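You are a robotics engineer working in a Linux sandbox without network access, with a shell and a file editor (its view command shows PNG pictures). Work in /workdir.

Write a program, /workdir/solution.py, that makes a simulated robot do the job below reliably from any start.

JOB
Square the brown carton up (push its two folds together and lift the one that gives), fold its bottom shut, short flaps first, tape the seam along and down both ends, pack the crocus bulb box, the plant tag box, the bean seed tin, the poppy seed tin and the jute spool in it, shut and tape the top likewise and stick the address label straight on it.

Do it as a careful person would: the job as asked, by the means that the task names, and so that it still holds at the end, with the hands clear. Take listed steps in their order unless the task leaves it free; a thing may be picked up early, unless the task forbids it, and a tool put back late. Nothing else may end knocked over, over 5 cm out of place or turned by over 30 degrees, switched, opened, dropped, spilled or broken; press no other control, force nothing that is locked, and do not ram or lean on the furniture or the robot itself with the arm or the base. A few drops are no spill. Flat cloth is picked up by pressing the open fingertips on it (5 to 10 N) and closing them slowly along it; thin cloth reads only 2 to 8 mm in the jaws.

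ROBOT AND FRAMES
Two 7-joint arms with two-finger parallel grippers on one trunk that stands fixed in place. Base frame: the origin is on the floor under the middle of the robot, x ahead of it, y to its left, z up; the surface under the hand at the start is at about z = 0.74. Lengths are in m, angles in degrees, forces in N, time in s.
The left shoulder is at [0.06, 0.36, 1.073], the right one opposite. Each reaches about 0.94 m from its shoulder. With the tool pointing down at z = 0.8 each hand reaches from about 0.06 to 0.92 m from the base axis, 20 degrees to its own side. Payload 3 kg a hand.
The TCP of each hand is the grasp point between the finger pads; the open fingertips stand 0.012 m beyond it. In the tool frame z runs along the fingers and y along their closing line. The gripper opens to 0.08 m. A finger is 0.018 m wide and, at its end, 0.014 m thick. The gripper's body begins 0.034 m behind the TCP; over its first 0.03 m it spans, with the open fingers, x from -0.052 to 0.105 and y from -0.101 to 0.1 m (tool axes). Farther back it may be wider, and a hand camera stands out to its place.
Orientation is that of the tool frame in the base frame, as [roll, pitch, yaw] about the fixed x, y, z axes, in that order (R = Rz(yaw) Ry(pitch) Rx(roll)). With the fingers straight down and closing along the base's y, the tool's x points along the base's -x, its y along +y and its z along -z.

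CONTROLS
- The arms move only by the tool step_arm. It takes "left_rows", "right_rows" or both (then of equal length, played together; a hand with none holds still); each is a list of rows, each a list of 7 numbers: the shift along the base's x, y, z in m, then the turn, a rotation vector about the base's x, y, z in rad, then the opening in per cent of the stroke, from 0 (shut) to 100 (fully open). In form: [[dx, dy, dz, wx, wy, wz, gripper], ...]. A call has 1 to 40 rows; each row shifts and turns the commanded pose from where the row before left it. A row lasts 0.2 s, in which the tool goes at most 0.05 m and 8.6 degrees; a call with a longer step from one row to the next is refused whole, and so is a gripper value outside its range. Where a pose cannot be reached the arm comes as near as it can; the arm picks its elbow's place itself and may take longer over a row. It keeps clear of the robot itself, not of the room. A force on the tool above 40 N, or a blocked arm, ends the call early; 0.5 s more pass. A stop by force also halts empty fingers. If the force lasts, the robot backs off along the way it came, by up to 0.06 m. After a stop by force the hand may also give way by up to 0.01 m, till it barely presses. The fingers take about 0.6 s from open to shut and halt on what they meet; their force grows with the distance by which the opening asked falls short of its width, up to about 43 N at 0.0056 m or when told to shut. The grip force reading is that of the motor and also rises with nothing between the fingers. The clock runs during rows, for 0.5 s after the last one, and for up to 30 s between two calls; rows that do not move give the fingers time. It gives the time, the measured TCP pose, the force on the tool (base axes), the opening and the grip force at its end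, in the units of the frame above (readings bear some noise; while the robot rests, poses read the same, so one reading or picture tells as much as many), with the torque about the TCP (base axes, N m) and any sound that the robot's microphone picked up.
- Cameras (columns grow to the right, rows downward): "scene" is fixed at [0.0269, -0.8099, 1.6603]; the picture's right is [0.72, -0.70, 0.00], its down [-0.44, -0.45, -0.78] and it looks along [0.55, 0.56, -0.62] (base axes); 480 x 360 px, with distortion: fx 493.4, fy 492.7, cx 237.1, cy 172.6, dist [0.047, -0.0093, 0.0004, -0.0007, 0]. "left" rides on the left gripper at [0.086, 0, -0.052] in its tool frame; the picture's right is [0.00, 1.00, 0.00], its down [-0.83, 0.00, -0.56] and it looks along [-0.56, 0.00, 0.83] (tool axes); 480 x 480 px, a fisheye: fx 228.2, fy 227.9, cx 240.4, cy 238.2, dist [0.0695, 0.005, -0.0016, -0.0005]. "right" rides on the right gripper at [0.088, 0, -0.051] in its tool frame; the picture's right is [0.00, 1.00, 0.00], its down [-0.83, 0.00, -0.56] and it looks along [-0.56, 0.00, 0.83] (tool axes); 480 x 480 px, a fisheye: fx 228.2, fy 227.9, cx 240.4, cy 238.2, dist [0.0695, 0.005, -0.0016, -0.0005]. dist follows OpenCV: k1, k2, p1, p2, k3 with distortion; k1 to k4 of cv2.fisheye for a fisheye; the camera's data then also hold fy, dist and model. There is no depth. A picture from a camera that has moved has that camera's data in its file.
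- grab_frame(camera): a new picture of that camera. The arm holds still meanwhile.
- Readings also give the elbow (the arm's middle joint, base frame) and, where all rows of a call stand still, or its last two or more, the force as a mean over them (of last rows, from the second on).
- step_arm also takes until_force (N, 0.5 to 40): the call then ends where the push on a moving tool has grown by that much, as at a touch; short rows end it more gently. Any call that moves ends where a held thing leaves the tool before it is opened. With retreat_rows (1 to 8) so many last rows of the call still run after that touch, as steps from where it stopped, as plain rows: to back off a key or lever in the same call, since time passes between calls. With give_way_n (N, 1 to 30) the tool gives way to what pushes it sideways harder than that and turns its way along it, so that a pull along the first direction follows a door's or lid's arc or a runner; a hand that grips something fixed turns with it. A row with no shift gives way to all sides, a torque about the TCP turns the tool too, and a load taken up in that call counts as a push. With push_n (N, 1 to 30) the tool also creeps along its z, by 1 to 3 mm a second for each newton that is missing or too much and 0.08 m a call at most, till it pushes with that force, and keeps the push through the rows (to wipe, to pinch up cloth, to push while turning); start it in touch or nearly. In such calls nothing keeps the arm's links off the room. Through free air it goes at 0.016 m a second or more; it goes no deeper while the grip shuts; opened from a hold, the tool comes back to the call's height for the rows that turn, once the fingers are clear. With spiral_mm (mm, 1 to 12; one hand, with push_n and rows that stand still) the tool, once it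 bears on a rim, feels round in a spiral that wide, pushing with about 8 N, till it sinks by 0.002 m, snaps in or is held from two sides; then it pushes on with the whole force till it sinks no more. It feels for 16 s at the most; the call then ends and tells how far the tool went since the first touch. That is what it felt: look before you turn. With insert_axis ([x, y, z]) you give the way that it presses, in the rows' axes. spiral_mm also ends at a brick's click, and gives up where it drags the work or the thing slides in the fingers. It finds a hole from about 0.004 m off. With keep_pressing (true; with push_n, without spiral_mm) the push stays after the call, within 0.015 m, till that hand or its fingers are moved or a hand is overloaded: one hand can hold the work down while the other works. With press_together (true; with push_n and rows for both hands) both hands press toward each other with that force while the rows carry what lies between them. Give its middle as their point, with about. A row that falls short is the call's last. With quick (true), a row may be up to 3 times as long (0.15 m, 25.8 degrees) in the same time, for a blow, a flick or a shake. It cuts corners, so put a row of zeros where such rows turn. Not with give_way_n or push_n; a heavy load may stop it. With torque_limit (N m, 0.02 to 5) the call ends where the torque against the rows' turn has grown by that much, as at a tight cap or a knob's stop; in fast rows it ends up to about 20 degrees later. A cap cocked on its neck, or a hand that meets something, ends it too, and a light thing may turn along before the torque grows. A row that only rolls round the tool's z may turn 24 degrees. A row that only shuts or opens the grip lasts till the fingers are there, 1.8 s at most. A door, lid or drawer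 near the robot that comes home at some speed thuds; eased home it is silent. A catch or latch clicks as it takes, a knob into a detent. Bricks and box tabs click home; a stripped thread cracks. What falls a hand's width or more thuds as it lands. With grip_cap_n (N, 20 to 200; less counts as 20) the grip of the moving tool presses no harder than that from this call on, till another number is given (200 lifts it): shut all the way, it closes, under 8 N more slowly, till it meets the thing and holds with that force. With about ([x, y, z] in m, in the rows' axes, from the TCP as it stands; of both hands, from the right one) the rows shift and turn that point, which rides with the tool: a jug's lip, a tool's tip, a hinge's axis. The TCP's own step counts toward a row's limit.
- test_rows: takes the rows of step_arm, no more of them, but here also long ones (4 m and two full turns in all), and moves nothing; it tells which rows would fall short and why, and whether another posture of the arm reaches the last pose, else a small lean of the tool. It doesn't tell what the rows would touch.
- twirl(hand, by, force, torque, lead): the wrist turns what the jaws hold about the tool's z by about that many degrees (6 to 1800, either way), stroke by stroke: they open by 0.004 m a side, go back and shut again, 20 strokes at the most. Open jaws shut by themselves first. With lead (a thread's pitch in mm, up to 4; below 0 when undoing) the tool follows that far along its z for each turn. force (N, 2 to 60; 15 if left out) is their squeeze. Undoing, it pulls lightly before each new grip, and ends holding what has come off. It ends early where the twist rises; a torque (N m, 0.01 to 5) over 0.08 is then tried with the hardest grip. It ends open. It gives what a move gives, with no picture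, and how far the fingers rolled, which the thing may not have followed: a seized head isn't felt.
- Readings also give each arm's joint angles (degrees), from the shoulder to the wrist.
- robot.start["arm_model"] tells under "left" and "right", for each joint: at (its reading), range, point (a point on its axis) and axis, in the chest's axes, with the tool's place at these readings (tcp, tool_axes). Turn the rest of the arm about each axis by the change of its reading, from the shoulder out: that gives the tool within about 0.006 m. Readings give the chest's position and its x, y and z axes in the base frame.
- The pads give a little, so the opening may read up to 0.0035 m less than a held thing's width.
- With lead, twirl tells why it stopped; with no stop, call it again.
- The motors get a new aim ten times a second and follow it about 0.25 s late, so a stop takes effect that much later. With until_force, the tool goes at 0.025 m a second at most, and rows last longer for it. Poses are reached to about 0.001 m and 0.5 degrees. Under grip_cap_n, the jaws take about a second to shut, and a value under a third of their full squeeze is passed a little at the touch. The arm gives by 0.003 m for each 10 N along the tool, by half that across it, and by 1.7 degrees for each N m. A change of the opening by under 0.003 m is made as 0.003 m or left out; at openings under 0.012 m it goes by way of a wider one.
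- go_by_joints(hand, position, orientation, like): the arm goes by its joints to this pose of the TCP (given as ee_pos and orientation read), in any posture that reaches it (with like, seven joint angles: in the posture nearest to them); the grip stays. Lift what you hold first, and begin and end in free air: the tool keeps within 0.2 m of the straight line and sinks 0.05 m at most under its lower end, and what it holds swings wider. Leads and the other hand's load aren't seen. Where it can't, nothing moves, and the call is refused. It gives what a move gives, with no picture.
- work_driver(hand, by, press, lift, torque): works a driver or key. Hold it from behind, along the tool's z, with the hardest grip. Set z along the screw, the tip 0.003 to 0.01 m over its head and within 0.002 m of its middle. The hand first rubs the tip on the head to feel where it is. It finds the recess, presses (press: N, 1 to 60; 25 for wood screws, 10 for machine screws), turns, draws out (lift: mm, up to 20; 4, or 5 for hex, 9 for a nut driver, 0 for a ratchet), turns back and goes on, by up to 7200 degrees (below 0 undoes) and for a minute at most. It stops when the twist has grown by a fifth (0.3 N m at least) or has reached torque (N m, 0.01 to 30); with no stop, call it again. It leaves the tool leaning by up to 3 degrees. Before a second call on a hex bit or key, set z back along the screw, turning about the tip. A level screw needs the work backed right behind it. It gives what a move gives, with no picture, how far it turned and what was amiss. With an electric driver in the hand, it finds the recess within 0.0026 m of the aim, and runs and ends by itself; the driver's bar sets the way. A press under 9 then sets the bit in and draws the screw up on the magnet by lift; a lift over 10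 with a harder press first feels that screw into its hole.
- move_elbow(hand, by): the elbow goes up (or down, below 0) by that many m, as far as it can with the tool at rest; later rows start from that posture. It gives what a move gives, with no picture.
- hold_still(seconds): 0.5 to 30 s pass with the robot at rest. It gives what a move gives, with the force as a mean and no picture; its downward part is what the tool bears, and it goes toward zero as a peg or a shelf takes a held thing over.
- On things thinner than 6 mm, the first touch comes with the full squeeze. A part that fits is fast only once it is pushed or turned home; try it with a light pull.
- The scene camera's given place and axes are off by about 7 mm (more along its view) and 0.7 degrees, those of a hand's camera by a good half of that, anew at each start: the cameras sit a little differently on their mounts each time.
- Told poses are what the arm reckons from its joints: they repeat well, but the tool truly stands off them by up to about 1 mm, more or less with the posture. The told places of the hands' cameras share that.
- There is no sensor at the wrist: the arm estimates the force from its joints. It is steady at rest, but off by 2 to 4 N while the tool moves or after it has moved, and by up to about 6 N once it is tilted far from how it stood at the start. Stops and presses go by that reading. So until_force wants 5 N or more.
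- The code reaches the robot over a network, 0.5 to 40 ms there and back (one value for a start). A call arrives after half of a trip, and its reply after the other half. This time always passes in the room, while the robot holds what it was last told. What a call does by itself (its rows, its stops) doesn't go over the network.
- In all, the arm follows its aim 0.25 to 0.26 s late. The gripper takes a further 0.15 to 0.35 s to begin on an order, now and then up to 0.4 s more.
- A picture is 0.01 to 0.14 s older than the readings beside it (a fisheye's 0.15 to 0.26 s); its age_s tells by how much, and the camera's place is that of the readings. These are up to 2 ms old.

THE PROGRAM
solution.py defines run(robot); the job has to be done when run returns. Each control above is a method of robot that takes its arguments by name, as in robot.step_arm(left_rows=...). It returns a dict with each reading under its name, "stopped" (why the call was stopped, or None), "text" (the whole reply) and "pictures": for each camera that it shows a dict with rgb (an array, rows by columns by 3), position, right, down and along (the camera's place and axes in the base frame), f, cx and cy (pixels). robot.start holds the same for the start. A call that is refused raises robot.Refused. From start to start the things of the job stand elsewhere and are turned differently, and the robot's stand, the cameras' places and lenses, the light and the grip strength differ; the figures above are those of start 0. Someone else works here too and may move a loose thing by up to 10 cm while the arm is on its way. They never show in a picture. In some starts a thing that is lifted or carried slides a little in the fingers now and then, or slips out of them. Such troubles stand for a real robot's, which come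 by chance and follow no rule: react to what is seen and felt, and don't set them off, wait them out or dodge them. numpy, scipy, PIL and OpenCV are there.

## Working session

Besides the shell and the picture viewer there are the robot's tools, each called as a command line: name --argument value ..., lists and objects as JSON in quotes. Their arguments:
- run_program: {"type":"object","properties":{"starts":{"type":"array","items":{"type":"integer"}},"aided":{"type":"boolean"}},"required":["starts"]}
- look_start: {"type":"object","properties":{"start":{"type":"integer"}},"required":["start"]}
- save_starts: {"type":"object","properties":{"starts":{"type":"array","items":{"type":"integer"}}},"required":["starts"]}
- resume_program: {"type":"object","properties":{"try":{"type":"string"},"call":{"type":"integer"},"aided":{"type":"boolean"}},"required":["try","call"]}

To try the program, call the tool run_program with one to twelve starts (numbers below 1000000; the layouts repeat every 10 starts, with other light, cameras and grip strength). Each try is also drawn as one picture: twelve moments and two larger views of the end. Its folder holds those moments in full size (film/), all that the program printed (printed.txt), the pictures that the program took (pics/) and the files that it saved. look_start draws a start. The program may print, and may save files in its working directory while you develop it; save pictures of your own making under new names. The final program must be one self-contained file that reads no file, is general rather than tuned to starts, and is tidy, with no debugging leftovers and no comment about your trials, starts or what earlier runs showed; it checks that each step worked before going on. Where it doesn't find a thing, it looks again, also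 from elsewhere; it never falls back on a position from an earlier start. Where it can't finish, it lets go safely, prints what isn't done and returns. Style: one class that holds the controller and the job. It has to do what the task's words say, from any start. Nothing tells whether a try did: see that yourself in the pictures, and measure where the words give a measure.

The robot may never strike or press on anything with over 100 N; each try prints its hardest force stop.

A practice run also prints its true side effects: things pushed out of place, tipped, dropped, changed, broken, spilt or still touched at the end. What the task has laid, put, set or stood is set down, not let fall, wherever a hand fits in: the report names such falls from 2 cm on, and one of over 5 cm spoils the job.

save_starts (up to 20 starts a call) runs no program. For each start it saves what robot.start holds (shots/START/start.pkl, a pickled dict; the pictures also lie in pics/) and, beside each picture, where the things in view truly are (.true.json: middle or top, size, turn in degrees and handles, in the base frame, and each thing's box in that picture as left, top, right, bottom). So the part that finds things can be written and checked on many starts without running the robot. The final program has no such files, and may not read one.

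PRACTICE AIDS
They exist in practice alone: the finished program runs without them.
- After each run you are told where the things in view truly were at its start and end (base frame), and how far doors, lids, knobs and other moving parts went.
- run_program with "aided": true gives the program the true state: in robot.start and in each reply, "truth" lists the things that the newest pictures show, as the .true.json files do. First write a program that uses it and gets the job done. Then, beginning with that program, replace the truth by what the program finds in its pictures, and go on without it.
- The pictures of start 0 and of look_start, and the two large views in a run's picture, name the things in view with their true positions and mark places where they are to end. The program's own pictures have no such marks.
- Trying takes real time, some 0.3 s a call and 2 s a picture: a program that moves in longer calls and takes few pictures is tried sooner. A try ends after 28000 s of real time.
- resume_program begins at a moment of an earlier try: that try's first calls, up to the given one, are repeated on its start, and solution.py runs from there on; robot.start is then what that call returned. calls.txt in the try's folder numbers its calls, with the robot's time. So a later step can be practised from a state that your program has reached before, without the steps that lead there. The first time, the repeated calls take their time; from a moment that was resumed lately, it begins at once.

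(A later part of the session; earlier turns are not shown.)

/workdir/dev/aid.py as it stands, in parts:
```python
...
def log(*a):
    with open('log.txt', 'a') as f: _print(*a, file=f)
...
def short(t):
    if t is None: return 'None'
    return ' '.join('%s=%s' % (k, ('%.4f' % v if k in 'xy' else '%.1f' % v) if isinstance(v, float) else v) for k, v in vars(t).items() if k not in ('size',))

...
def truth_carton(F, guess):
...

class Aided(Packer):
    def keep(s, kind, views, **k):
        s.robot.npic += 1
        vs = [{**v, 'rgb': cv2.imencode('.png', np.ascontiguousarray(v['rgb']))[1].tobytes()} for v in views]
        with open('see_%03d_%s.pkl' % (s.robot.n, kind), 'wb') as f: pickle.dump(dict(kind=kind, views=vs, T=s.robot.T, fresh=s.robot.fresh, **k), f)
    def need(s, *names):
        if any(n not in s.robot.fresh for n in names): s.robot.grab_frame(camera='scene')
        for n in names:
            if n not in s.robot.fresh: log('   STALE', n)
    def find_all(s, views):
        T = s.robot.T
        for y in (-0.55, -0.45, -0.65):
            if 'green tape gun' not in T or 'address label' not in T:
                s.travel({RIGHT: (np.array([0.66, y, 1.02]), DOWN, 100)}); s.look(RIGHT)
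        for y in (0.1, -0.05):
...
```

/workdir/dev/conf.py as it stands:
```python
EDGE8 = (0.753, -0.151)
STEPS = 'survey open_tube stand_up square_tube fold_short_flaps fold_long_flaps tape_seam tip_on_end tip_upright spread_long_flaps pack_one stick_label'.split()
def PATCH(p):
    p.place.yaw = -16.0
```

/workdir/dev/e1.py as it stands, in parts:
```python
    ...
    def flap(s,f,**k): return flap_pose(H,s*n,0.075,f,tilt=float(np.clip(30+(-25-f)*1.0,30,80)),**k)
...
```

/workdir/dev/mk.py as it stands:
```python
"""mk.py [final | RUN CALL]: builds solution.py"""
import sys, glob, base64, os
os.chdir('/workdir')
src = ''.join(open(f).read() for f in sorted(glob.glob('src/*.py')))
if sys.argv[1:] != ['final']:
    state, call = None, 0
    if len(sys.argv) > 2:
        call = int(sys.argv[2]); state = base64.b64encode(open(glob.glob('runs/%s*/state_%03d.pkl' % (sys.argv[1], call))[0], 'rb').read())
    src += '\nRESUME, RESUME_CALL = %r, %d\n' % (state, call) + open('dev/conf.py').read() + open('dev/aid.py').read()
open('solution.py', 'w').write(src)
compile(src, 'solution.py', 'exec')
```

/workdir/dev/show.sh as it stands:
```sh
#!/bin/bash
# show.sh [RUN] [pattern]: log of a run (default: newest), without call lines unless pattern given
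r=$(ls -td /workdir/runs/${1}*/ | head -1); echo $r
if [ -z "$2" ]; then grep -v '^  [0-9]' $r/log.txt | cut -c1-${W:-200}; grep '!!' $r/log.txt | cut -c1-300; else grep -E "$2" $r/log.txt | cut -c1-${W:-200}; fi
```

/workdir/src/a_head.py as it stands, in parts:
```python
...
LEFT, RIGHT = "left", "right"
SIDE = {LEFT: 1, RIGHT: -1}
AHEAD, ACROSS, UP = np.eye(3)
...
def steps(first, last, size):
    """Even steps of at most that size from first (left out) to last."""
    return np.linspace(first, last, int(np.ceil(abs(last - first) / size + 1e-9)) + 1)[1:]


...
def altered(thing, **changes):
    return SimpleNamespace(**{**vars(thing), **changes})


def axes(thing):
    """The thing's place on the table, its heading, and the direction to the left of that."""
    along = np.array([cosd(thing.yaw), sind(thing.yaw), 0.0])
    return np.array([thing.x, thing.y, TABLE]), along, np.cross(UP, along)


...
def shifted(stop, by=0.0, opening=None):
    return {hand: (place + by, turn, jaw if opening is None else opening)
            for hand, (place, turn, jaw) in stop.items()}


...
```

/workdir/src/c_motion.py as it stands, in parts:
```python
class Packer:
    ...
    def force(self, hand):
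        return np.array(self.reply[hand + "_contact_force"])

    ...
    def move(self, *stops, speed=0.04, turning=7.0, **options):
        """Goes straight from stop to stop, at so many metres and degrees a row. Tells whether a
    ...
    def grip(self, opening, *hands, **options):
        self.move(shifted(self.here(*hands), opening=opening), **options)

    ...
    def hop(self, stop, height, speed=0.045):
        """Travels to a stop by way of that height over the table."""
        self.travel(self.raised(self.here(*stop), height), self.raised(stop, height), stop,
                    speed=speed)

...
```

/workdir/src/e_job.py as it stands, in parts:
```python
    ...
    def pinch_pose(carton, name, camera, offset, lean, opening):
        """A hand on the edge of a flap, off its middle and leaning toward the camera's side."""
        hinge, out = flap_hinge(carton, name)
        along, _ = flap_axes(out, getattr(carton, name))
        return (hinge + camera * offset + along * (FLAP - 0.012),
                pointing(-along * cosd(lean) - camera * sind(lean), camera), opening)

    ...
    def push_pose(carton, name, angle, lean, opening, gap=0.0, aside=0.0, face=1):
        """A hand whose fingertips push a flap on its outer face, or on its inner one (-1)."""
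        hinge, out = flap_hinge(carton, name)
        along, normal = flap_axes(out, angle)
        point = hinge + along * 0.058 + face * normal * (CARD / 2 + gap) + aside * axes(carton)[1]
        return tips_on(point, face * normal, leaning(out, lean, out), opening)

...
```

```bash
cd /workdir; dev/show.sh; dev/show.sh '' '^  [0-9]' | tail -32
```

```text
/workdir/runs/048_start6/
STEP square_tube call 25
SEE x=0.6397 y=-0.1391 yaw=-15.6 shear=87.9 stance=upright taped=False right=-28.2 far=-1.0 left=-28.0 near=-0.3 res 0.0020  off -0.3 0.9 0.4
STEP fold_short_flaps call 36
EXC   File "solution.py", line 1056, in g
    try: return f(s, *a, **k)
                ~^^^^^^^^^^^^
  File "solution.py", line 568, in fold_short_flaps
    self.move(*map(at, [first, *steps(first, 116, 8), *steps(116, 50, 10)]), speed=0.01)
    ~~~~~~~~~^^^^^^^^^^^^^^^^^^^^^^^^^^^^^^^^^^^^^^^^^^^^^^^^^^^^^^^^^^^^^^^^^^^^^^^^^^^
  File "solution.py", line 304, in move
    raise RuntimeError(f"a move ended early ({stopped or 'out of reach'})")
RuntimeError: a move ended early (stopped in row 14 (left hand): the force on the tool passed its limit at 45 N (the readings are from after the stop); the commanded pose is now the measured one)

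END 42
  39 fold_short_flaps:568 t92 l [579,-127,961] F[-4,1,8] w60.0 j[28,29,17,101,-22,36,41] | r [708,-156,962] F[3,2,5] w60.3 j[-14,42,40,82,-16,74,-138] !! ['stopped in row 14 (left hand): the force on the tool passed its limit at 45 N (the readings are from after the stop); the commanded pose is now 
/workdir/runs/048_start6/
  26 square_tube:533 t56 l [560,-210,1028] F[-2,0,1] w28.5 j[19,32,32,96,6,30,-42] | r [715,-419,1030] F[0,2,1] w28.3 j[-1,31,-17,83,38,86,-124] 
  27 square_tube:534 t57 l [560,-209,979] F[-2,0,5] w28.3 j[20,36,31,97,5,24,-43] | r [715,-419,980] F[0,2,0] w28.3 j[-1,34,-16,86,38,81,-127] 
  28 square_tube:535 t58 l [560,-210,977] F[-1,0,2] w3.2 j[20,36,31,97,5,24,-43] | r [715,-419,979] F[1,2,0] w3.2 j[-1,34,-16,86,38,81,-127] 
  29 square_tube:536 t64 l [550,-261,982] F[1,2,1] w3.2 j[27,40,28,89,2,26,-38] | r [723,-369,982] F[0,2,1] w3.2 j[2,32,-15,88,40,78,-124] 
  30 square_tube:538 t72 l [725,-84,978] F[-1,2,3] w3.2 j[15,53,33,61,-33,65,-149] | r [556,-196,980] F[0,0,2] w3.2 j[34,3,-16,130,1,48,34] 
  31 square_tube:540 t76 l [736,-50,968] F[-1,0,1] w3.2 j[-10,57,53,78,-13,44,-164] | r [546,-231,968] F[0,1,0] w3.2 j[35,-2,-26,141,55,38,-19] 
  32 square_tube:542 t77 l [736,-50,968] F[-1,0,2] w32.2 j[-10,57,53,78,-13,44,-164] | r [546,-231,968] F[0,0,0] w32.2 j[35,-2,-26,142,55,37,-19] 
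  33 square_tube:543 t78 l [735,-27,998] F[0,0,2] w32.2 j[-14,54,55,81,-12,46,-165] | r [540,-252,1000] F[1,2,1] w32.2 j[33,-8,-26,143,47,40,-13] 
  34 see_carton:367 t83 l [640,-20,1116] F[-2,-1,1] w80.0 j[12,28,29,76,-14,79,-49] | r [643,-260,1118] F[0,0,2] w80.0 j[31,6,-22,104,3,70,-82] 
  37 fold_short_flaps:566 t87 l [504,-101,1031] F[-1,1,2] w60.0 j[25,19,24,101,-9,62,36] | r [779,-177,1032] F[-2,1,0] w60.0 j[14,39,0,67,0,74,-150] 
  38 fold_short_flaps:567 t88 l [504,-100,981] F[-2,-1,0] w60.0 j[26,22,23,104,-10,56,37] | r [778,-177,983] F[-1,1,1] w60.0 j[14,40,1,72,0,68,-150] 
  39 fold_short_flaps:568 t92 l [579,-127,961] F[-4,1,8] w60.0 j[28,29,17,101,-22,36,41] | r [708,-156,962] F[3,2,5] w60.3 j[-14,42,40,82,-16,74,-138] !! ['stopped in row 14 (left hand): the force on 
```

```bash
cd /workdir; python3 - <<'EOF'
p='/workdir/dev/mk.py'; s=open(p).read()
s=s.replace("+ open('dev/aid.py').read()\n","+ open('dev/aid.py').read()\n    if os.environ.get('EXP'): src += open('dev/exp.py').read()\n")
open(p,'w').write(s)
p='/workdir/dev/aid.py'; s=open(p).read()
s=s.replace("class Aided(Packer):\n","""class Aided(Packer):
    def peek(s, tag='', cams=('scene',)):
        s.robot.fresh = {}
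        for c in cams: s.robot.grab_frame(camera=c)
        c, e = truth_carton(s.robot.fresh, s.carton)
        log('PEEK', tag, short(c).replace('stance=upright taped=', 'T'), 'res %s' % (e and round(e, 4)), 'tilt', s.robot.fresh.get('brown carton', {}).get('tilt'), [np.round(s.force(h), 1).tolist() for h in SIDE]); return c
""")
open(p,'w').write(s)
EOF
cat > dev/exp.py <<'EOF'
def work(s):
    carton = altered(s.carton, shear=90.0); left = axes(carton)[2]
    def at(angle, gap=0.0, side=0.0, g=0):
        o = {}
        for hand, name in ((LEFT, "near"), (RIGHT, "far")):
            p, R, j = s.push_pose(carton, name, angle, np.clip(angle / 5, 0, 15), g, gap)
            o[hand] = (p + left * side * SIDE[hand], R, j)
        return o
    s.hop(shifted(at(0, 0.018), UP * 0.05), 0.32); s.move(at(0, 0.018), speed=0.02)
    s.move(at(0), at(8), at(16), speed=0.008); s.peek('16')
    s.move(at(16, 0, 0.01), speed=0.004); s.peek('16 side 10')
    s.move(at(16, 0, 0.0), speed=0.004); s.peek('16 side 0')
    for a in (24, 32, 40):
        s.move(at(a), speed=0.008); s.peek(a)
    s.move(at(40, 0, 0.01), speed=0.004); s.peek('40 side 10')
    s.move(at(40, 0, 0.0), speed=0.004); s.peek('40 side 0')
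    for a in (50, 60, 70, 80, 90):
        s.move(at(a), speed=0.008); s.peek(a)
Aided.work = work
EOF
EXP=1 python3 dev/mk.py 048 36
```

```text
(no output)
```

resume_program --try "048_start6" --call 36 --aided true

```text
start 6: the program ran to its end; ended at 89 s after 6 calls; force stops 0; side effects: none; picture: runs/049_start6/film.png
truly, at the start (base frame, m): brown carton middle [0.626, -0.173, 0.742], turned -84.0 degrees; crocus bulb box middle [0.869, -0.008, 0.76], turned -49.0 degrees; brown carton inside top [0.582, -0.178, 0.818], turned -84.0 degrees; plant tag box middle [0.745, 0.189, 0.752], turned 18.0 degrees; bean seed tin middle [0.597, 0.163, 0.756], turned 68.0 degrees; poppy seed tin middle [0.841, 0.138, 0.754], turned 164.0 degrees; jute spool middle [0.836, -0.171, 0.76], turned 46.0 degrees; address label middle [0.922, -0.396, 0.815], turned -90.0 degrees; brown carton back bottom flap middle [0.554, -0.332, 0.751], turned to 0.0 degrees (shut 90.0, open 0.0); brown carton front bottom flap middle [0.538, -0.183, 0.742], turned to 0.0 degrees (shut 90.0, open 0.0); brown carton left bottom flap middle [0.538, -0.147, 0.748], turned to 0.0 degrees (shut 90.0, open 0.0); brown carton back wall middle [0.642, -0.322, 0.751], turned to 178.0 degrees (shut 90.0, open 0.0); brown carton left top flap middle [0.707, -0.129, 0.748], turned to 0.0 degrees (shut 90.0, open 0.0); brown carton left wall middle [0.622, -0.138, 0.748], turned to 2.0 degrees (shut 90.0, open 0.0); brown carton right wall middle [0.646, -0.357, 0.744], turned to 2.0 degrees (shut 90.0, open 0.0); brown carton front top flap middle [0.714, -0.163, 0.742], turned to 0.0 degrees (shut 90.0, open 0.0)
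truly, at the end (base frame, m): brown carton middle [0.663, -0.066, 0.866], turned 164.0 degrees; crocus bulb box middle [0.869, -0.008, 0.76], turned -49.0 degrees; brown carton inside top [0.642, -0.14, 0.911], turned 164.0 degrees; plant tag box middle [0.745, 0.189, 0.752], turned 18.0 degrees; bean seed tin middle [0.597, 0.163, 0.756], turned 68.0 degrees; poppy seed tin middle [0.841, 0.138, 0.754], turned 164.0 degrees; jute spool middle [0.836, -0.171, 0.76], turned 46.0 degrees; address label middle [0.922, -0.396, 0.815], turned -90.0 degrees; brown carton left bottom flap middle [0.748, -0.169, 0.951], turned to -1.0 degrees (shut 90.0, open 0.0); brown carton right bottom flap middle [0.532, -0.109, 0.951], turned to -0.3 degrees (shut 90.0, open 0.0); brown carton left wall middle [0.747, -0.169, 0.866], turned to 87.9 degrees (shut 90.0, open 0.0); brown carton right wall middle [0.532, -0.109, 0.866], turned to 87.9 degrees (shut 90.0, open 0.0); brown carton front bottom flap middle [0.668, -0.049, 0.951], turned to -28.0 degrees (shut 90.0, open 0.0); brown carton back bottom flap middle [0.612, -0.23, 0.951], turned to -28.2 degrees (shut 90.0, open 0.0); brown carton back wall middle [0.616, -0.212, 0.866], turned to 92.1 degrees (shut 90.0, open 0.0); brown carton left top flap middle [0.747, -0.169, 0.782], turned to 0.0 degrees (shut 90.0, open 0.0)
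truly, parts that move: brown carton back bottom flap turns from 90 (shut) to 0 (open) degrees: 0 at the start, -35 to 0.4 on the way, -28.2 at the end; brown carton front bottom flap turns from 90 (shut) to 0 (open) degrees: 0 at the start, -34.7 to 0.3 on the way, -28 at the end; brown carton left bottom flap turns from 90 (shut) to 0 (open) degrees: 0 at the start, -1.1 to 0 on the way, -1 at the end; brown carton back wall turns from 90 (shut) to 0 (open) degrees: 178 at the start, 88.7 to 178 on the way, 92.1 at the end; brown carton left top flap turns from 90 (shut) to 0 (open) degrees: 0 at the start, 0 to 0 on the way, 0 at the end; brown carton left wall turns from 90 (shut) to 0 (open) degrees: 2 at the start, 2 to 91.3 on the way, 87.9 at the end; brown carton right wall turns from 90 (shut) to 0 (open) degrees: 2 at the start, 2 to 91.3 on the way, 87.9 at the end; brown carton front top flap turns from 90 (shut) to 0 (open) degrees: 0 at the start, 0 to 0.9 on the way, 0.9 at the end
```

```bash
cd /workdir; dev/show.sh
```

```text
/workdir/runs/049_start6/
EXC   File "solution.py", line 1071, in run
    try: p.work()
         ~~~~~~^^
  File "solution.py", line 1085, in work
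    s.move(at(0), at(8), at(16), speed=0.008); s.peek('16')
    ~~~~~~^^^^^^^^^^^^^^^^^^^^^^^^^^^^^^^^^^^
  File "solution.py", line 304, in move
    raise RuntimeError(f"a move ended early ({stopped or 'out of reach'})")
RuntimeError: a move ended early (out of reach)

END 42
  39 work:1085 t89 l [505,-100,982] F[-2,0,1] w0.0 j[26,22,23,104,-10,56,36] | r [771,-174,982] F[-1,0,0] w0.0 j[6,39,12,75,-8,67,-145] !! ['left hand out of reach, approached as far as the arm can: row 1 (row 1: the arm would meet the other arm; short by 0.006 m and 0.0 degrees)']
```

```bash
cd /workdir; python3 - <<'EOF'
p='/workdir/dev/exp.py'; s=open(p).read()
s=s.replace("s.hop(shifted(at(0, 0.018), UP * 0.05), 0.32); ","s.hop(shifted(at(0, 0.018), UP * 0.05), 0.32); log(s.reply['right_elbow']); s.reply = s.robot.move_elbow(hand=RIGHT, by=-0.04); log(s.reply['right_elbow']); ")
open(p,'w').write(s)
EOF
EXP=1 python3 dev/mk.py 048 36
```

```text
(no output)
```

resume_program --try "048_start6" --call 36 --aided true

```text
start 6: the program ran to its end; ended at 104 s after 29 calls; force stops 0; side effects: seed carton left bottom is still touched; seed carton right bottom is still touched; seed carton front bottom is still touched; picture: runs/050_start6/film.png
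truly, at the start (base frame, m): brown carton middle [0.626, -0.173, 0.742], turned -84.0 degrees; crocus bulb box middle [0.869, -0.008, 0.76], turned -49.0 degrees; brown carton inside top [0.582, -0.178, 0.818], turned -84.0 degrees; plant tag box middle [0.745, 0.189, 0.752], turned 18.0 degrees; bean seed tin middle [0.597, 0.163, 0.756], turned 68.0 degrees; poppy seed tin middle [0.841, 0.138, 0.754], turned 164.0 degrees; jute spool middle [0.836, -0.171, 0.76], turned 46.0 degrees; address label middle [0.922, -0.396, 0.815], turned -90.0 degrees; brown carton back bottom flap middle [0.554, -0.332, 0.751], turned to 0.0 degrees (shut 90.0, open 0.0); brown carton front bottom flap middle [0.538, -0.183, 0.742], turned to 0.0 degrees (shut 90.0, open 0.0); brown carton left bottom flap middle [0.538, -0.147, 0.748], turned to 0.0 degrees (shut 90.0, open 0.0); brown carton back wall middle [0.642, -0.322, 0.751], turned to 178.0 degrees (shut 90.0, open 0.0); brown carton left top flap middle [0.707, -0.129, 0.748], turned to 0.0 degrees (shut 90.0, open 0.0); brown carton left wall middle [0.622, -0.138, 0.748], turned to 2.0 degrees (shut 90.0, open 0.0); brown carton right wall middle [0.646, -0.357, 0.744], turned to 2.0 degrees (shut 90.0, open 0.0); brown carton front top flap middle [0.714, -0.163, 0.742], turned to 0.0 degrees (shut 90.0, open 0.0)
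truly, at the end (base frame, m): brown carton middle [0.664, -0.066, 0.866], turned 165.0 degrees; crocus bulb box middle [0.869, -0.008, 0.76], turned -49.0 degrees; brown carton inside top [0.644, -0.14, 0.911], turned 165.0 degrees; plant tag box middle [0.745, 0.189, 0.752], turned 18.0 degrees; bean seed tin middle [0.597, 0.163, 0.756], turned 68.0 degrees; poppy seed tin middle [0.841, 0.138, 0.754], turned 164.0 degrees; jute spool middle [0.836, -0.171, 0.76], turned 46.0 degrees; address label middle [0.922, -0.396, 0.815], turned -90.0 degrees; brown carton right bottom flap middle [0.57, -0.122, 0.914], turned to 89.3 degrees (shut 90.0, open 0.0); brown carton left bottom flap middle [0.713, -0.157, 0.914], turned to 88.3 degrees (shut 90.0, open 0.0); brown carton right wall middle [0.534, -0.111, 0.866], turned to 87.9 degrees (shut 90.0, open 0.0); brown carton left wall middle [0.75, -0.168, 0.866], turned to 87.9 degrees (shut 90.0, open 0.0); brown carton front bottom flap middle [0.669, -0.048, 0.951], turned to -28.4 degrees (shut 90.0, open 0.0); brown carton back bottom flap middle [0.615, -0.231, 0.951], turned to -28.2 degrees (shut 90.0, open 0.0); brown carton back wall middle [0.619, -0.213, 0.866], turned to 92.1 degrees (shut 90.0, open 0.0); brown carton right top flap middle [0.534, -0.111, 0.782], turned to 0.0 degrees (shut 90.0, open 0.0)
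truly, parts that move: brown carton back bottom flap turns from 90 (shut) to 0 (open) degrees: 0 at the start, -28.2 to 0 on the way, -28.2 at the end; brown carton front bottom flap turns from 90 (shut) to 0 (open) degrees: 0 at the start, -28.4 to 0 on the way, -28.4 at the end; brown carton left bottom flap turns from 90 (shut) to 0 (open) degrees: 0 at the start, -1 to 88.3 on the way, 88.3 at the end; brown carton back wall turns from 90 (shut) to 0 (open) degrees: 178 at the start, 87.5 to 178 on the way, 92.1 at the end; brown carton left top flap turns from 90 (shut) to 0 (open) degrees: 0 at the start, 0 to 0 on the way, 0 at the end; brown carton left wall turns from 90 (shut) to 0 (open) degrees: 2 at the start, 2 to 92.6 on the way, 87.9 at the end; brown carton right wall turns from 90 (shut) to 0 (open) degrees: 2 at the start, 2 to 92.5 on the way, 87.9 at the end; brown carton front top flap turns from 90 (shut) to 0 (open) degrees: 0 at the start, 0 to 0.9 on the way, 0.9 at the end
```

```bash
cd /workdir; dev/show.sh;  dev/show.sh '' '^  [0-9]' | head -4
```

```text
/workdir/runs/050_start6/
[0.3129, -0.2961, 1.2689]
[0.343, -0.3809, 1.234]
PEEK 16 x=0.6411 y=-0.1404 yaw=-14.9 shear=87.3 TFalse right=-28.2 far=14.6 left=-28.0 near=13.8 res 0.002 tilt 90 [[-3.8, 1.0, 2.1], [2.5, 1.0, 1.4]]
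PEEK 16 side 10 x=0.6411 y=-0.1404 yaw=-14.9 shear=87.3 TFalse right=-28.2 far=14.6 left=-28.0 near=13.6 res 0.002 tilt 90 [[-3.9, 0.6, 2.1], [2.6, 0.7, 2.4]]
PEEK 16 side 0 x=0.6411 y=-0.1404 yaw=-14.8 shear=87.2 TFalse right=-28.2 far=14.6 left=-28.0 near=13.9 res 0.002 tilt 90 [[-4.2, 1.0, 1.7], [3.0, -0.8, 2.7]]
PEEK 24 x=0.6410 y=-0.1405 yaw=-14.8 shear=87.2 TFalse right=-28.2 far=22.2 left=-28.0 near=22.3 res 0.002 tilt 90 [[-5.7, 0.8, 2.3], [2.9, 1.1, 3.0]]
PEEK 32 x=0.6410 y=-0.1404 yaw=-14.8 shear=87.2 TFalse right=-28.2 far=30.4 left=-28.0 near=29.9 res 0.002 tilt 90 [[-4.9, -0.2, 2.6], [2.6, 0.5, 2.0]]
PEEK 40 x=0.6410 y=-0.1401 yaw=-15.0 shear=87.2 TFalse right=-28.2 far=38.9 left=-28.0 near=38.5 res 0.002 tilt 90 [[-3.5, -0.1, 3.8], [2.1, -0.4, 2.6]]
PEEK 40 side 10 x=0.6410 y=-0.1399 yaw=-20.0 shear=92.6 TFalse right=-28.2 far=38.6 left=-28.0 near=38.3 res 0.002 tilt 90 [[-2.5, -0.2, 4.1], [0.8, 2.4, 2.8]]
PEEK 40 side 0 x=0.6415 y=-0.1402 yaw=-14.7 shear=87.4 TFalse right=-28.2 far=39.0 left=-28.0 near=38.3 res 0.002 tilt 90 [[-1.6, 1.0, 3.4], [0.8, -0.7, 4.1]]
PEEK 50 x=0.6413 y=-0.1399 yaw=-15.0 shear=87.6 TFalse right=-28.2 far=48.9 left=-28.0 near=48.9 res 0.002 tilt 90 [[-3.1, -0.5, 3.9], [3.1, 1.2, 0.8]]
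PEEK 60 x=0.6412 y=-0.1400 yaw=-14.8 shear=87.6 TFalse right=-28.2 far=58.5 left=-28.0 near=59.2 res 0.002 tilt 90 [[-2.8, 0.4, 3.3], [2.7, -0.5, 2.7]]
PEEK 70 x=0.6411 y=-0.1399 yaw=-14.8 shear=87.7 TFalse right=-28.2 far=69.2 left=-28.0 near=69.5 res 0.002 tilt 90 [[-4.7, -1.1, 4.3], [2.0, 0.0, 3.9]]
PEEK 80 x=0.6417 y=-0.1399 yaw=-14.9 shear=87.9 TFalse right=-28.2 far=77.8 left=-28.0 near=78.8 res 0.002 tilt 90 [[-4.5, 0.2, 4.7], [2.2, -0.2, 4.4]]
PEEK 90 x=0.6417 y=-0.1395 yaw=-14.8 shear=87.9 TFalse right=-28.2 far=88.3 left=-28.4 near=89.3 res 0.002 tilt 90 [[-4.3, -0.4, 5.0], [2.3, 0.5, 5.3]]
END 65
/workdir/runs/050_start6/
  37 work:1084 t87 l [505,-100,1033] F[-1,1,1] w0.0 j[25,19,24,101,-9,62,35] | r [777,-176,1034] F[-2,2,0] w0.0 j[14,38,0,68,0,74,-150] 
  38 work:1084 t88 r [777,-177,1033] F[-1,1,1] w0.0 j[-18,51,56,66,-41,82,-133] 
  39 work:1084 t90 l [505,-100,981] F[-2,0,1] w0.0 j[26,22,23,104,-10,56,36] | r [777,-176,983] F[-1,2,1] w0.0 j[-20,54,56,70,-44,77,-131] 
```

```bash
cd /workdir
cat > dev/exp.py <<'EOF'
def work(s):
    def holding(at, lift=0.0, opening=0):
        along = axes(at)[1]
        return shifted({hand: s.pinch_pose(at, hand, along * SIDE[hand], 0.067, 33, opening) for hand in SIDE}, UP * lift)
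    for top, dwell in ((140, 0), (140, 10), (148, 0), (156, 0)):
        tube = s.carton; square = altered(tube, left=0.0, right=0.0)
        s.hop(holding(tube, 0.05, 35), 0.30)
        s.move(holding(tube, 0, 35), speed=0.015)
        s.grip(0, LEFT, RIGHT)
        s.move(*(holding(altered(square, shear=a), 0.003) for a in steps(tube.shear, top, 6)), speed=0.012)
        if dwell: s.reply = s.robot.hold_still(seconds=dwell)
        s.peek('top %d' % top)
        s.move(*(holding(altered(square, shear=a), 0.003) for a in steps(top, 108, 6)), holding(altered(square, shear=108)), speed=0.012)
        s.move(holding(altered(square, shear=108), 0, 70)); s.move(holding(altered(square, shear=108), 0.04, 70))
        s.peek('released'); s.robot.hold_still(seconds=8); s.peek('8 s'); s.robot.hold_still(seconds=15); s.carton = s.peek('23 s')
Aided.work = work
EOF
EXP=1 python3 dev/mk.py 046 25
```

```text
(no output)
```

resume_program --try "046_start6" --call 25 --aided true

```text
start 6: the program ran to its end; ended at 180 s after 47 calls; force stops 1, the hardest at 46 N; side effects: seed carton back bottom is still touched; seed carton front bottom is still touched; picture: runs/051_start6/film.png
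truly, at the start (base frame, m): brown carton middle [0.626, -0.173, 0.742], turned -84.0 degrees; crocus bulb box middle [0.869, -0.008, 0.76], turned -49.0 degrees; brown carton inside top [0.582, -0.178, 0.818], turned -84.0 degrees; plant tag box middle [0.745, 0.189, 0.752], turned 18.0 degrees; bean seed tin middle [0.597, 0.163, 0.756], turned 68.0 degrees; poppy seed tin middle [0.841, 0.138, 0.754], turned 164.0 degrees; jute spool middle [0.836, -0.171, 0.76], turned 46.0 degrees; address label middle [0.922, -0.396, 0.815], turned -90.0 degrees; brown carton back bottom flap middle [0.554, -0.332, 0.751], turned to 0.0 degrees (shut 90.0, open 0.0); brown carton front bottom flap middle [0.538, -0.183, 0.742], turned to 0.0 degrees (shut 90.0, open 0.0); brown carton left bottom flap middle [0.538, -0.147, 0.748], turned to 0.0 degrees (shut 90.0, open 0.0); brown carton back wall middle [0.642, -0.322, 0.751], turned to 178.0 degrees (shut 90.0, open 0.0); brown carton left top flap middle [0.707, -0.129, 0.748], turned to 0.0 degrees (shut 90.0, open 0.0); brown carton left wall middle [0.622, -0.138, 0.748], turned to 2.0 degrees (shut 90.0, open 0.0); brown carton right wall middle [0.646, -0.357, 0.744], turned to 2.0 degrees (shut 90.0, open 0.0); brown carton front top flap middle [0.714, -0.163, 0.742], turned to 0.0 degrees (shut 90.0, open 0.0)
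truly, at the end (base frame, m): brown carton middle [0.604, -0.394, 0.87], turned -70.0 degrees; crocus bulb box middle [0.869, -0.008, 0.76], turned -49.0 degrees; brown carton inside top [0.674, -0.369, 0.918], turned -70.0 degrees; plant tag box middle [0.745, 0.189, 0.752], turned 18.0 degrees; poppy seed tin middle [0.841, 0.138, 0.754], turned 164.0 degrees; jute spool middle [0.836, -0.171, 0.76], turned 46.0 degrees; address label middle [0.922, -0.396, 0.815], turned -90.0 degrees; brown carton front bottom flap middle [0.605, -0.393, 0.959], turned to 7.2 degrees (shut 90.0, open 0.0); brown carton back bottom flap middle [0.664, -0.259, 0.961], turned to 5.1 degrees (shut 90.0, open 0.0); brown carton right bottom flap middle [0.674, -0.431, 0.959], turned to -3.2 degrees (shut 90.0, open 0.0); brown carton left bottom flap middle [0.594, -0.221, 0.954], turned to -1.7 degrees (shut 90.0, open 0.0); brown carton back wall middle [0.672, -0.258, 0.873], turned to 45.0 degrees (shut 90.0, open 0.0); brown carton left wall middle [0.6, -0.222, 0.869], turned to 135.0 degrees (shut 90.0, open 0.0); brown carton right wall middle [0.677, -0.43, 0.874], turned to 135.0 degrees (shut 90.0, open 0.0); brown carton front top flap middle [0.61, -0.394, 0.781], turned to 1.0 degrees (shut 90.0, open 0.0); brown carton back top flap middle [0.676, -0.258, 0.784], turned to 0.7 degrees (shut 90.0, open 0.0)
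truly, parts that move: brown carton back bottom flap turns from 90 (shut) to 0 (open) degrees: 0 at the start, -1.4 to 5.9 on the way, 5.1 at the end; brown carton front bottom flap turns from 90 (shut) to 0 (open) degrees: 0 at the start, -0.7 to 8.6 on the way, 7.2 at the end; brown carton left bottom flap turns from 90 (shut) to 0 (open) degrees: 0 at the start, -2.3 to 0 on the way, -1.7 at the end; brown carton back wall turns from 90 (shut) to 0 (open) degrees: 178 at the start, 45 to 178 on the way, 45 at the end; brown carton left top flap turns from 90 (shut) to 0 (open) degrees: 0 at the start, 0 to 0 on the way, 0 at the end; brown carton left wall turns from 90 (shut) to 0 (open) degrees: 2 at the start, 2 to 135 on the way, 135 at the end; brown carton right wall turns from 90 (shut) to 0 (open) degrees: 2 at the start, 2 to 135 on the way, 135 at the end; brown carton front top flap turns from 90 (shut) to 0 (open) degrees: 0 at the start, 0 to 1.2 on the way, 1 at the end
```

```bash
cd /workdir; dev/show.sh
```

```text
/workdir/runs/051_start6/
PEEK top 140 x=0.6370 y=-0.3156 yaw=101.1 shear=135.0 TFalse right=1.8 far=-1.4 left=2.8 near=-0.6 res 0.0065 tilt 89 [[-9.2, 9.3, 1.2], [9.2, -5.9, -0.7]]
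PEEK released x=0.6410 y=-0.3294 yaw=101.5 shear=90.3 TFalse right=0.6 far=-1.4 left=-0.7 near=-0.6 res 0.0015 tilt 90 [[0.2, 0.7, 2.2], [0.3, 2.8, 0.9]]
PEEK 8 s x=0.6410 y=-0.3294 yaw=101.5 shear=90.3 TFalse right=0.6 far=-1.4 left=-0.7 near=-0.6 res 0.0015 tilt 90 [[0.2, 0.7, 2.2], [0.3, 2.8, 0.9]]
PEEK 23 s x=0.6410 y=-0.3294 yaw=101.5 shear=90.3 TFalse right=0.6 far=-1.4 left=-0.7 near=-0.6 res 0.0015 tilt 90 [[0.2, 0.7, 2.2], [0.3, 2.8, 0.9]]
PEEK top 140 x=0.6415 y=-0.3309 yaw=102.5 shear=135.0 TFalse right=1.2 far=-1.4 left=2.9 near=-0.6 res 0.0065 tilt 89 [[-8.4, 6.2, 1.8], [8.5, -4.5, -1.0]]
PEEK released x=0.6353 y=-0.3171 yaw=101.6 shear=96.5 TFalse right=0.1 far=-1.4 left=-0.1 near=-0.6 res 0.0015 tilt 90 [[-0.6, 0.1, 1.4], [-0.2, 3.0, 0.0]]
PEEK 8 s x=0.6353 y=-0.3171 yaw=101.6 shear=96.5 TFalse right=0.1 far=-1.4 left=-0.1 near=-0.6 res 0.0015 tilt 90 [[-0.6, 0.1, 1.4], [-0.2, 3.0, 0.0]]
PEEK 23 s x=0.6353 y=-0.3171 yaw=101.6 shear=96.5 TFalse right=0.1 far=-1.4 left=-0.1 near=-0.6 res 0.0015 tilt 90 [[-0.6, 0.1, 1.4], [-0.2, 3.0, 0.0]]
PEEK top 148 x=0.6358 y=-0.3205 yaw=109.7 shear=135.0 TFalse right=5.9 far=-2.3 left=8.6 near=-4.1 res 0.0067 tilt 88 [[-21.0, 10.9, 3.5], [20.6, -7.4, -0.7]]
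PEEK released x=0.6359 y=-0.3169 yaw=104.4 shear=99.5 TFalse right=-0.1 far=-1.4 left=0.1 near=-1.4 res 0.0015 tilt 90 [[-0.2, 1.6, 1.1], [0.0, 2.1, 0.0]]
PEEK 8 s x=0.6359 y=-0.3169 yaw=104.4 shear=99.5 TFalse right=-0.1 far=-1.4 left=0.1 near=-1.4 res 0.0015 tilt 90 [[-0.2, 1.6, 1.1], [0.0, 2.1, 0.0]]
PEEK 23 s x=0.6359 y=-0.3169 yaw=104.4 shear=99.5 TFalse right=-0.1 far=-1.4 left=0.1 near=-1.4 res 0.0015 tilt 90 [[-0.2, 1.6, 1.1], [0.0, 2.1, 0.0]]
EXC   File "solution.py", line 1071, in run
    try: p.work()
         ~~~~~~^^
  File "solution.py", line 1085, in work
    s.move(*(holding(altered(square, shear=a), 0.003) for a in steps(tube.shear, top, 6)), speed=0.012)
    ~~~~~~^^^^^^^^^^^^^^^^^^^^^^^^^^^^^^^^^^^^^^^^^^^^^^^^^^^^^^^^^^^^^^^^^^^^^^^^^^^^^^^^^^^^^^^^^^^^^
  File "solution.py", line 304, in move
    raise RuntimeError(f"a move ended early ({stopped or 'out of reach'})")
RuntimeError: a move ended early (stopped in row 10 (left hand): the force on the tool passed its limit at 46 N (the readings are from after the stop); the commanded pose is now the measured one)

END 72
  69 work:1085 t180 l [585,-331,981] F[-16,10,2] w4.1 j[39,56,20,59,-1,38,-26] | r [684,-322,987] F[14,-4,-3] w4.6 j[7,23,-13,101,39,71,-130] !! ['stopped in row 10 (left hand): the force on the tool passed its limit at 46 N (the readings are from after the stop); the commanded pose is now the measu
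```

```bash
cd /workdir; sed -i 's/((140, 0), (140, 10), (148, 0), (156, 0))/((138, 29), (138, 0), (138, 0), (138, 29))/; s/108/118/g; s/; s.robot.hold_still(seconds=8); s.peek(.8 s.); s.robot.hold_still(seconds=15); s.carton = s.peek(.23 s.)/; s.robot.hold_still(seconds=3); s.carton = s.peek("3 s")/' dev/exp.py; EXP=1 python3 dev/mk.py 046 25
```

```text
(no output)
```

resume_program --try "046_start6" --call 25 --aided true

```text
start 6: the program ran to its end; ended at 172 s after 46 calls; force stops 0; side effects: none; picture: runs/052_start6/film.png
truly, at the start (base frame, m): brown carton middle [0.626, -0.173, 0.742], turned -84.0 degrees; crocus bulb box middle [0.869, -0.008, 0.76], turned -49.0 degrees; brown carton inside top [0.582, -0.178, 0.818], turned -84.0 degrees; plant tag box middle [0.745, 0.189, 0.752], turned 18.0 degrees; bean seed tin middle [0.597, 0.163, 0.756], turned 68.0 degrees; poppy seed tin middle [0.841, 0.138, 0.754], turned 164.0 degrees; jute spool middle [0.836, -0.171, 0.76], turned 46.0 degrees; address label middle [0.922, -0.396, 0.815], turned -90.0 degrees; brown carton back bottom flap middle [0.554, -0.332, 0.751], turned to 0.0 degrees (shut 90.0, open 0.0); brown carton front bottom flap middle [0.538, -0.183, 0.742], turned to 0.0 degrees (shut 90.0, open 0.0); brown carton left bottom flap middle [0.538, -0.147, 0.748], turned to 0.0 degrees (shut 90.0, open 0.0); brown carton back wall middle [0.642, -0.322, 0.751], turned to 178.0 degrees (shut 90.0, open 0.0); brown carton left top flap middle [0.707, -0.129, 0.748], turned to 0.0 degrees (shut 90.0, open 0.0); brown carton left wall middle [0.622, -0.138, 0.748], turned to 2.0 degrees (shut 90.0, open 0.0); brown carton right wall middle [0.646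, -0.357, 0.744], turned to 2.0 degrees (shut 90.0, open 0.0); brown carton front top flap middle [0.714, -0.163, 0.742], turned to 0.0 degrees (shut 90.0, open 0.0)
truly, at the end (base frame, m): brown carton middle [0.551, -0.326, 0.866], turned -71.0 degrees; crocus bulb box middle [0.869, -0.008, 0.76], turned -49.0 degrees; brown carton inside top [0.624, -0.3, 0.911], turned -71.0 degrees; plant tag box middle [0.745, 0.189, 0.752], turned 18.0 degrees; bean seed tin middle [0.597, 0.163, 0.756], turned 68.0 degrees; poppy seed tin middle [0.841, 0.138, 0.754], turned 164.0 degrees; jute spool middle [0.836, -0.171, 0.76], turned 46.0 degrees; address label middle [0.922, -0.396, 0.815], turned -90.0 degrees; brown carton front bottom flap middle [0.551, -0.326, 0.955], turned to -0.0 degrees (shut 90.0, open 0.0); brown carton back bottom flap middle [0.687, -0.254, 0.955], turned to -0.1 degrees (shut 90.0, open 0.0); brown carton right bottom flap middle [0.657, -0.396, 0.951], turned to -0.5 degrees (shut 90.0, open 0.0); brown carton left bottom flap middle [0.582, -0.185, 0.951], turned to 0.2 degrees (shut 90.0, open 0.0); brown carton back wall middle [0.687, -0.254, 0.866], turned to 81.5 degrees (shut 90.0, open 0.0); brown carton right wall middle [0.657, -0.395, 0.866], turned to 98.5 degrees (shut 90.0, open 0.0); brown carton left wall middle [0.582, -0.184, 0.866], turned to 98.5 degrees (shut 90.0, open 0.0); brown carton front top flap middle [0.552, -0.325, 0.778], turned to 1.0 degrees (shut 90.0, open 0.0)
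truly, parts that move: brown carton back bottom flap turns from 90 (shut) to 0 (open) degrees: 0 at the start, -1.4 to 0.9 on the way, -0.1 at the end; brown carton front bottom flap turns from 90 (shut) to 0 (open) degrees: 0 at the start, -0.6 to 1.9 on the way, -0 at the end; brown carton left bottom flap turns from 90 (shut) to 0 (open) degrees: 0 at the start, -1.7 to 0.2 on the way, 0.2 at the end; brown carton back wall turns from 90 (shut) to 0 (open) degrees: 178 at the start, 45 to 178 on the way, 81.5 at the end; brown carton left top flap turns from 90 (shut) to 0 (open) degrees: 0 at the start, 0 to 0 on the way, 0 at the end; brown carton left wall turns from 90 (shut) to 0 (open) degrees: 2 at the start, 2 to 135 on the way, 98.5 at the end; brown carton right wall turns from 90 (shut) to 0 (open) degrees: 2 at the start, 2 to 135 on the way, 98.5 at the end; brown carton front top flap turns from 90 (shut) to 0 (open) degrees: 0 at the start, 0 to 1.2 on the way, 1 at the end
```

```bash
cd /workdir; dev/show.sh
```

```text
/workdir/runs/052_start6/
PEEK top 138 x=0.6365 y=-0.3152 yaw=99.9 shear=135.0 TFalse right=0.9 far=-1.4 left=1.2 near=-0.6 res 0.0055 tilt 90 [[-6.3, 8.2, 1.1], [5.8, -4.1, -0.7]]
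PEEK released x=0.6401 y=-0.3222 yaw=103.7 shear=99.5 TFalse right=0.0 far=-1.4 left=-0.6 near=-0.6 res 0.0015 tilt 90 [[-2.1, 0.5, 0.9], [-0.1, 2.7, 1.0]]
PEEK 3 s x=0.6401 y=-0.3222 yaw=103.7 shear=99.5 TFalse right=0.0 far=-1.4 left=-0.6 near=-0.6 res 0.0015 tilt 90 [[-2.1, 0.5, 0.9], [-0.1, 2.7, 1.0]]
PEEK top 138 x=0.6403 y=-0.3229 yaw=104.4 shear=135.0 TFalse right=0.2 far=-1.4 left=1.7 near=-0.6 res 0.0055 tilt 89 [[-7.7, 5.5, 2.3], [6.6, -2.6, -0.5]]
PEEK released x=0.6285 y=-0.3025 yaw=104.5 shear=98.5 TFalse right=-0.1 far=-1.0 left=0.1 near=-0.6 res 0.0015 tilt 90 [[-0.8, -0.1, 1.8], [0.1, 1.2, 0.6]]
PEEK 3 s x=0.6285 y=-0.3025 yaw=104.5 shear=98.5 TFalse right=-0.1 far=-1.0 left=0.1 near=-0.6 res 0.0015 tilt 90 [[-0.8, -0.1, 1.8], [0.1, 1.2, 0.6]]
PEEK top 138 x=0.6294 y=-0.3033 yaw=105.2 shear=135.0 TFalse right=0.1 far=-1.0 left=1.9 near=-0.6 res 0.0055 tilt 89 [[-6.1, 4.5, 2.1], [6.9, -3.1, 0.4]]
PEEK released x=0.6336 y=-0.3099 yaw=109.2 shear=99.8 TFalse right=-0.1 far=-1.0 left=-0.0 near=-0.6 res 0.0015 tilt 90 [[-0.5, -1.6, 3.2], [0.7, 1.6, 1.0]]
PEEK 3 s x=0.6336 y=-0.3099 yaw=109.2 shear=99.8 TFalse right=-0.1 far=-1.0 left=-0.0 near=-0.6 res 0.0015 tilt 90 [[-0.5, -1.6, 3.2], [0.7, 1.6, 1.0]]
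PEEK top 138 x=0.6343 y=-0.3102 yaw=109.9 shear=135.0 TFalse right=0.2 far=-1.0 left=1.8 near=-0.6 res 0.0055 tilt 89 [[-7.5, 3.6, 0.5], [6.3, -3.0, -0.5]]
PEEK released x=0.6192 y=-0.2900 yaw=109.5 shear=98.5 TFalse right=-0.1 far=0.2 left=-0.0 near=-0.5 res 0.0015 tilt 90 [[0.0, -1.4, 1.9], [0.5, 1.1, -0.2]]
PEEK 3 s x=0.6192 y=-0.2900 yaw=109.5 shear=98.5 TFalse right=-0.1 far=0.2 left=-0.0 near=-0.5 res 0.0015 tilt 90 [[0.0, -1.4, 1.9], [0.5, 1.1, -0.2]]
END 71
```

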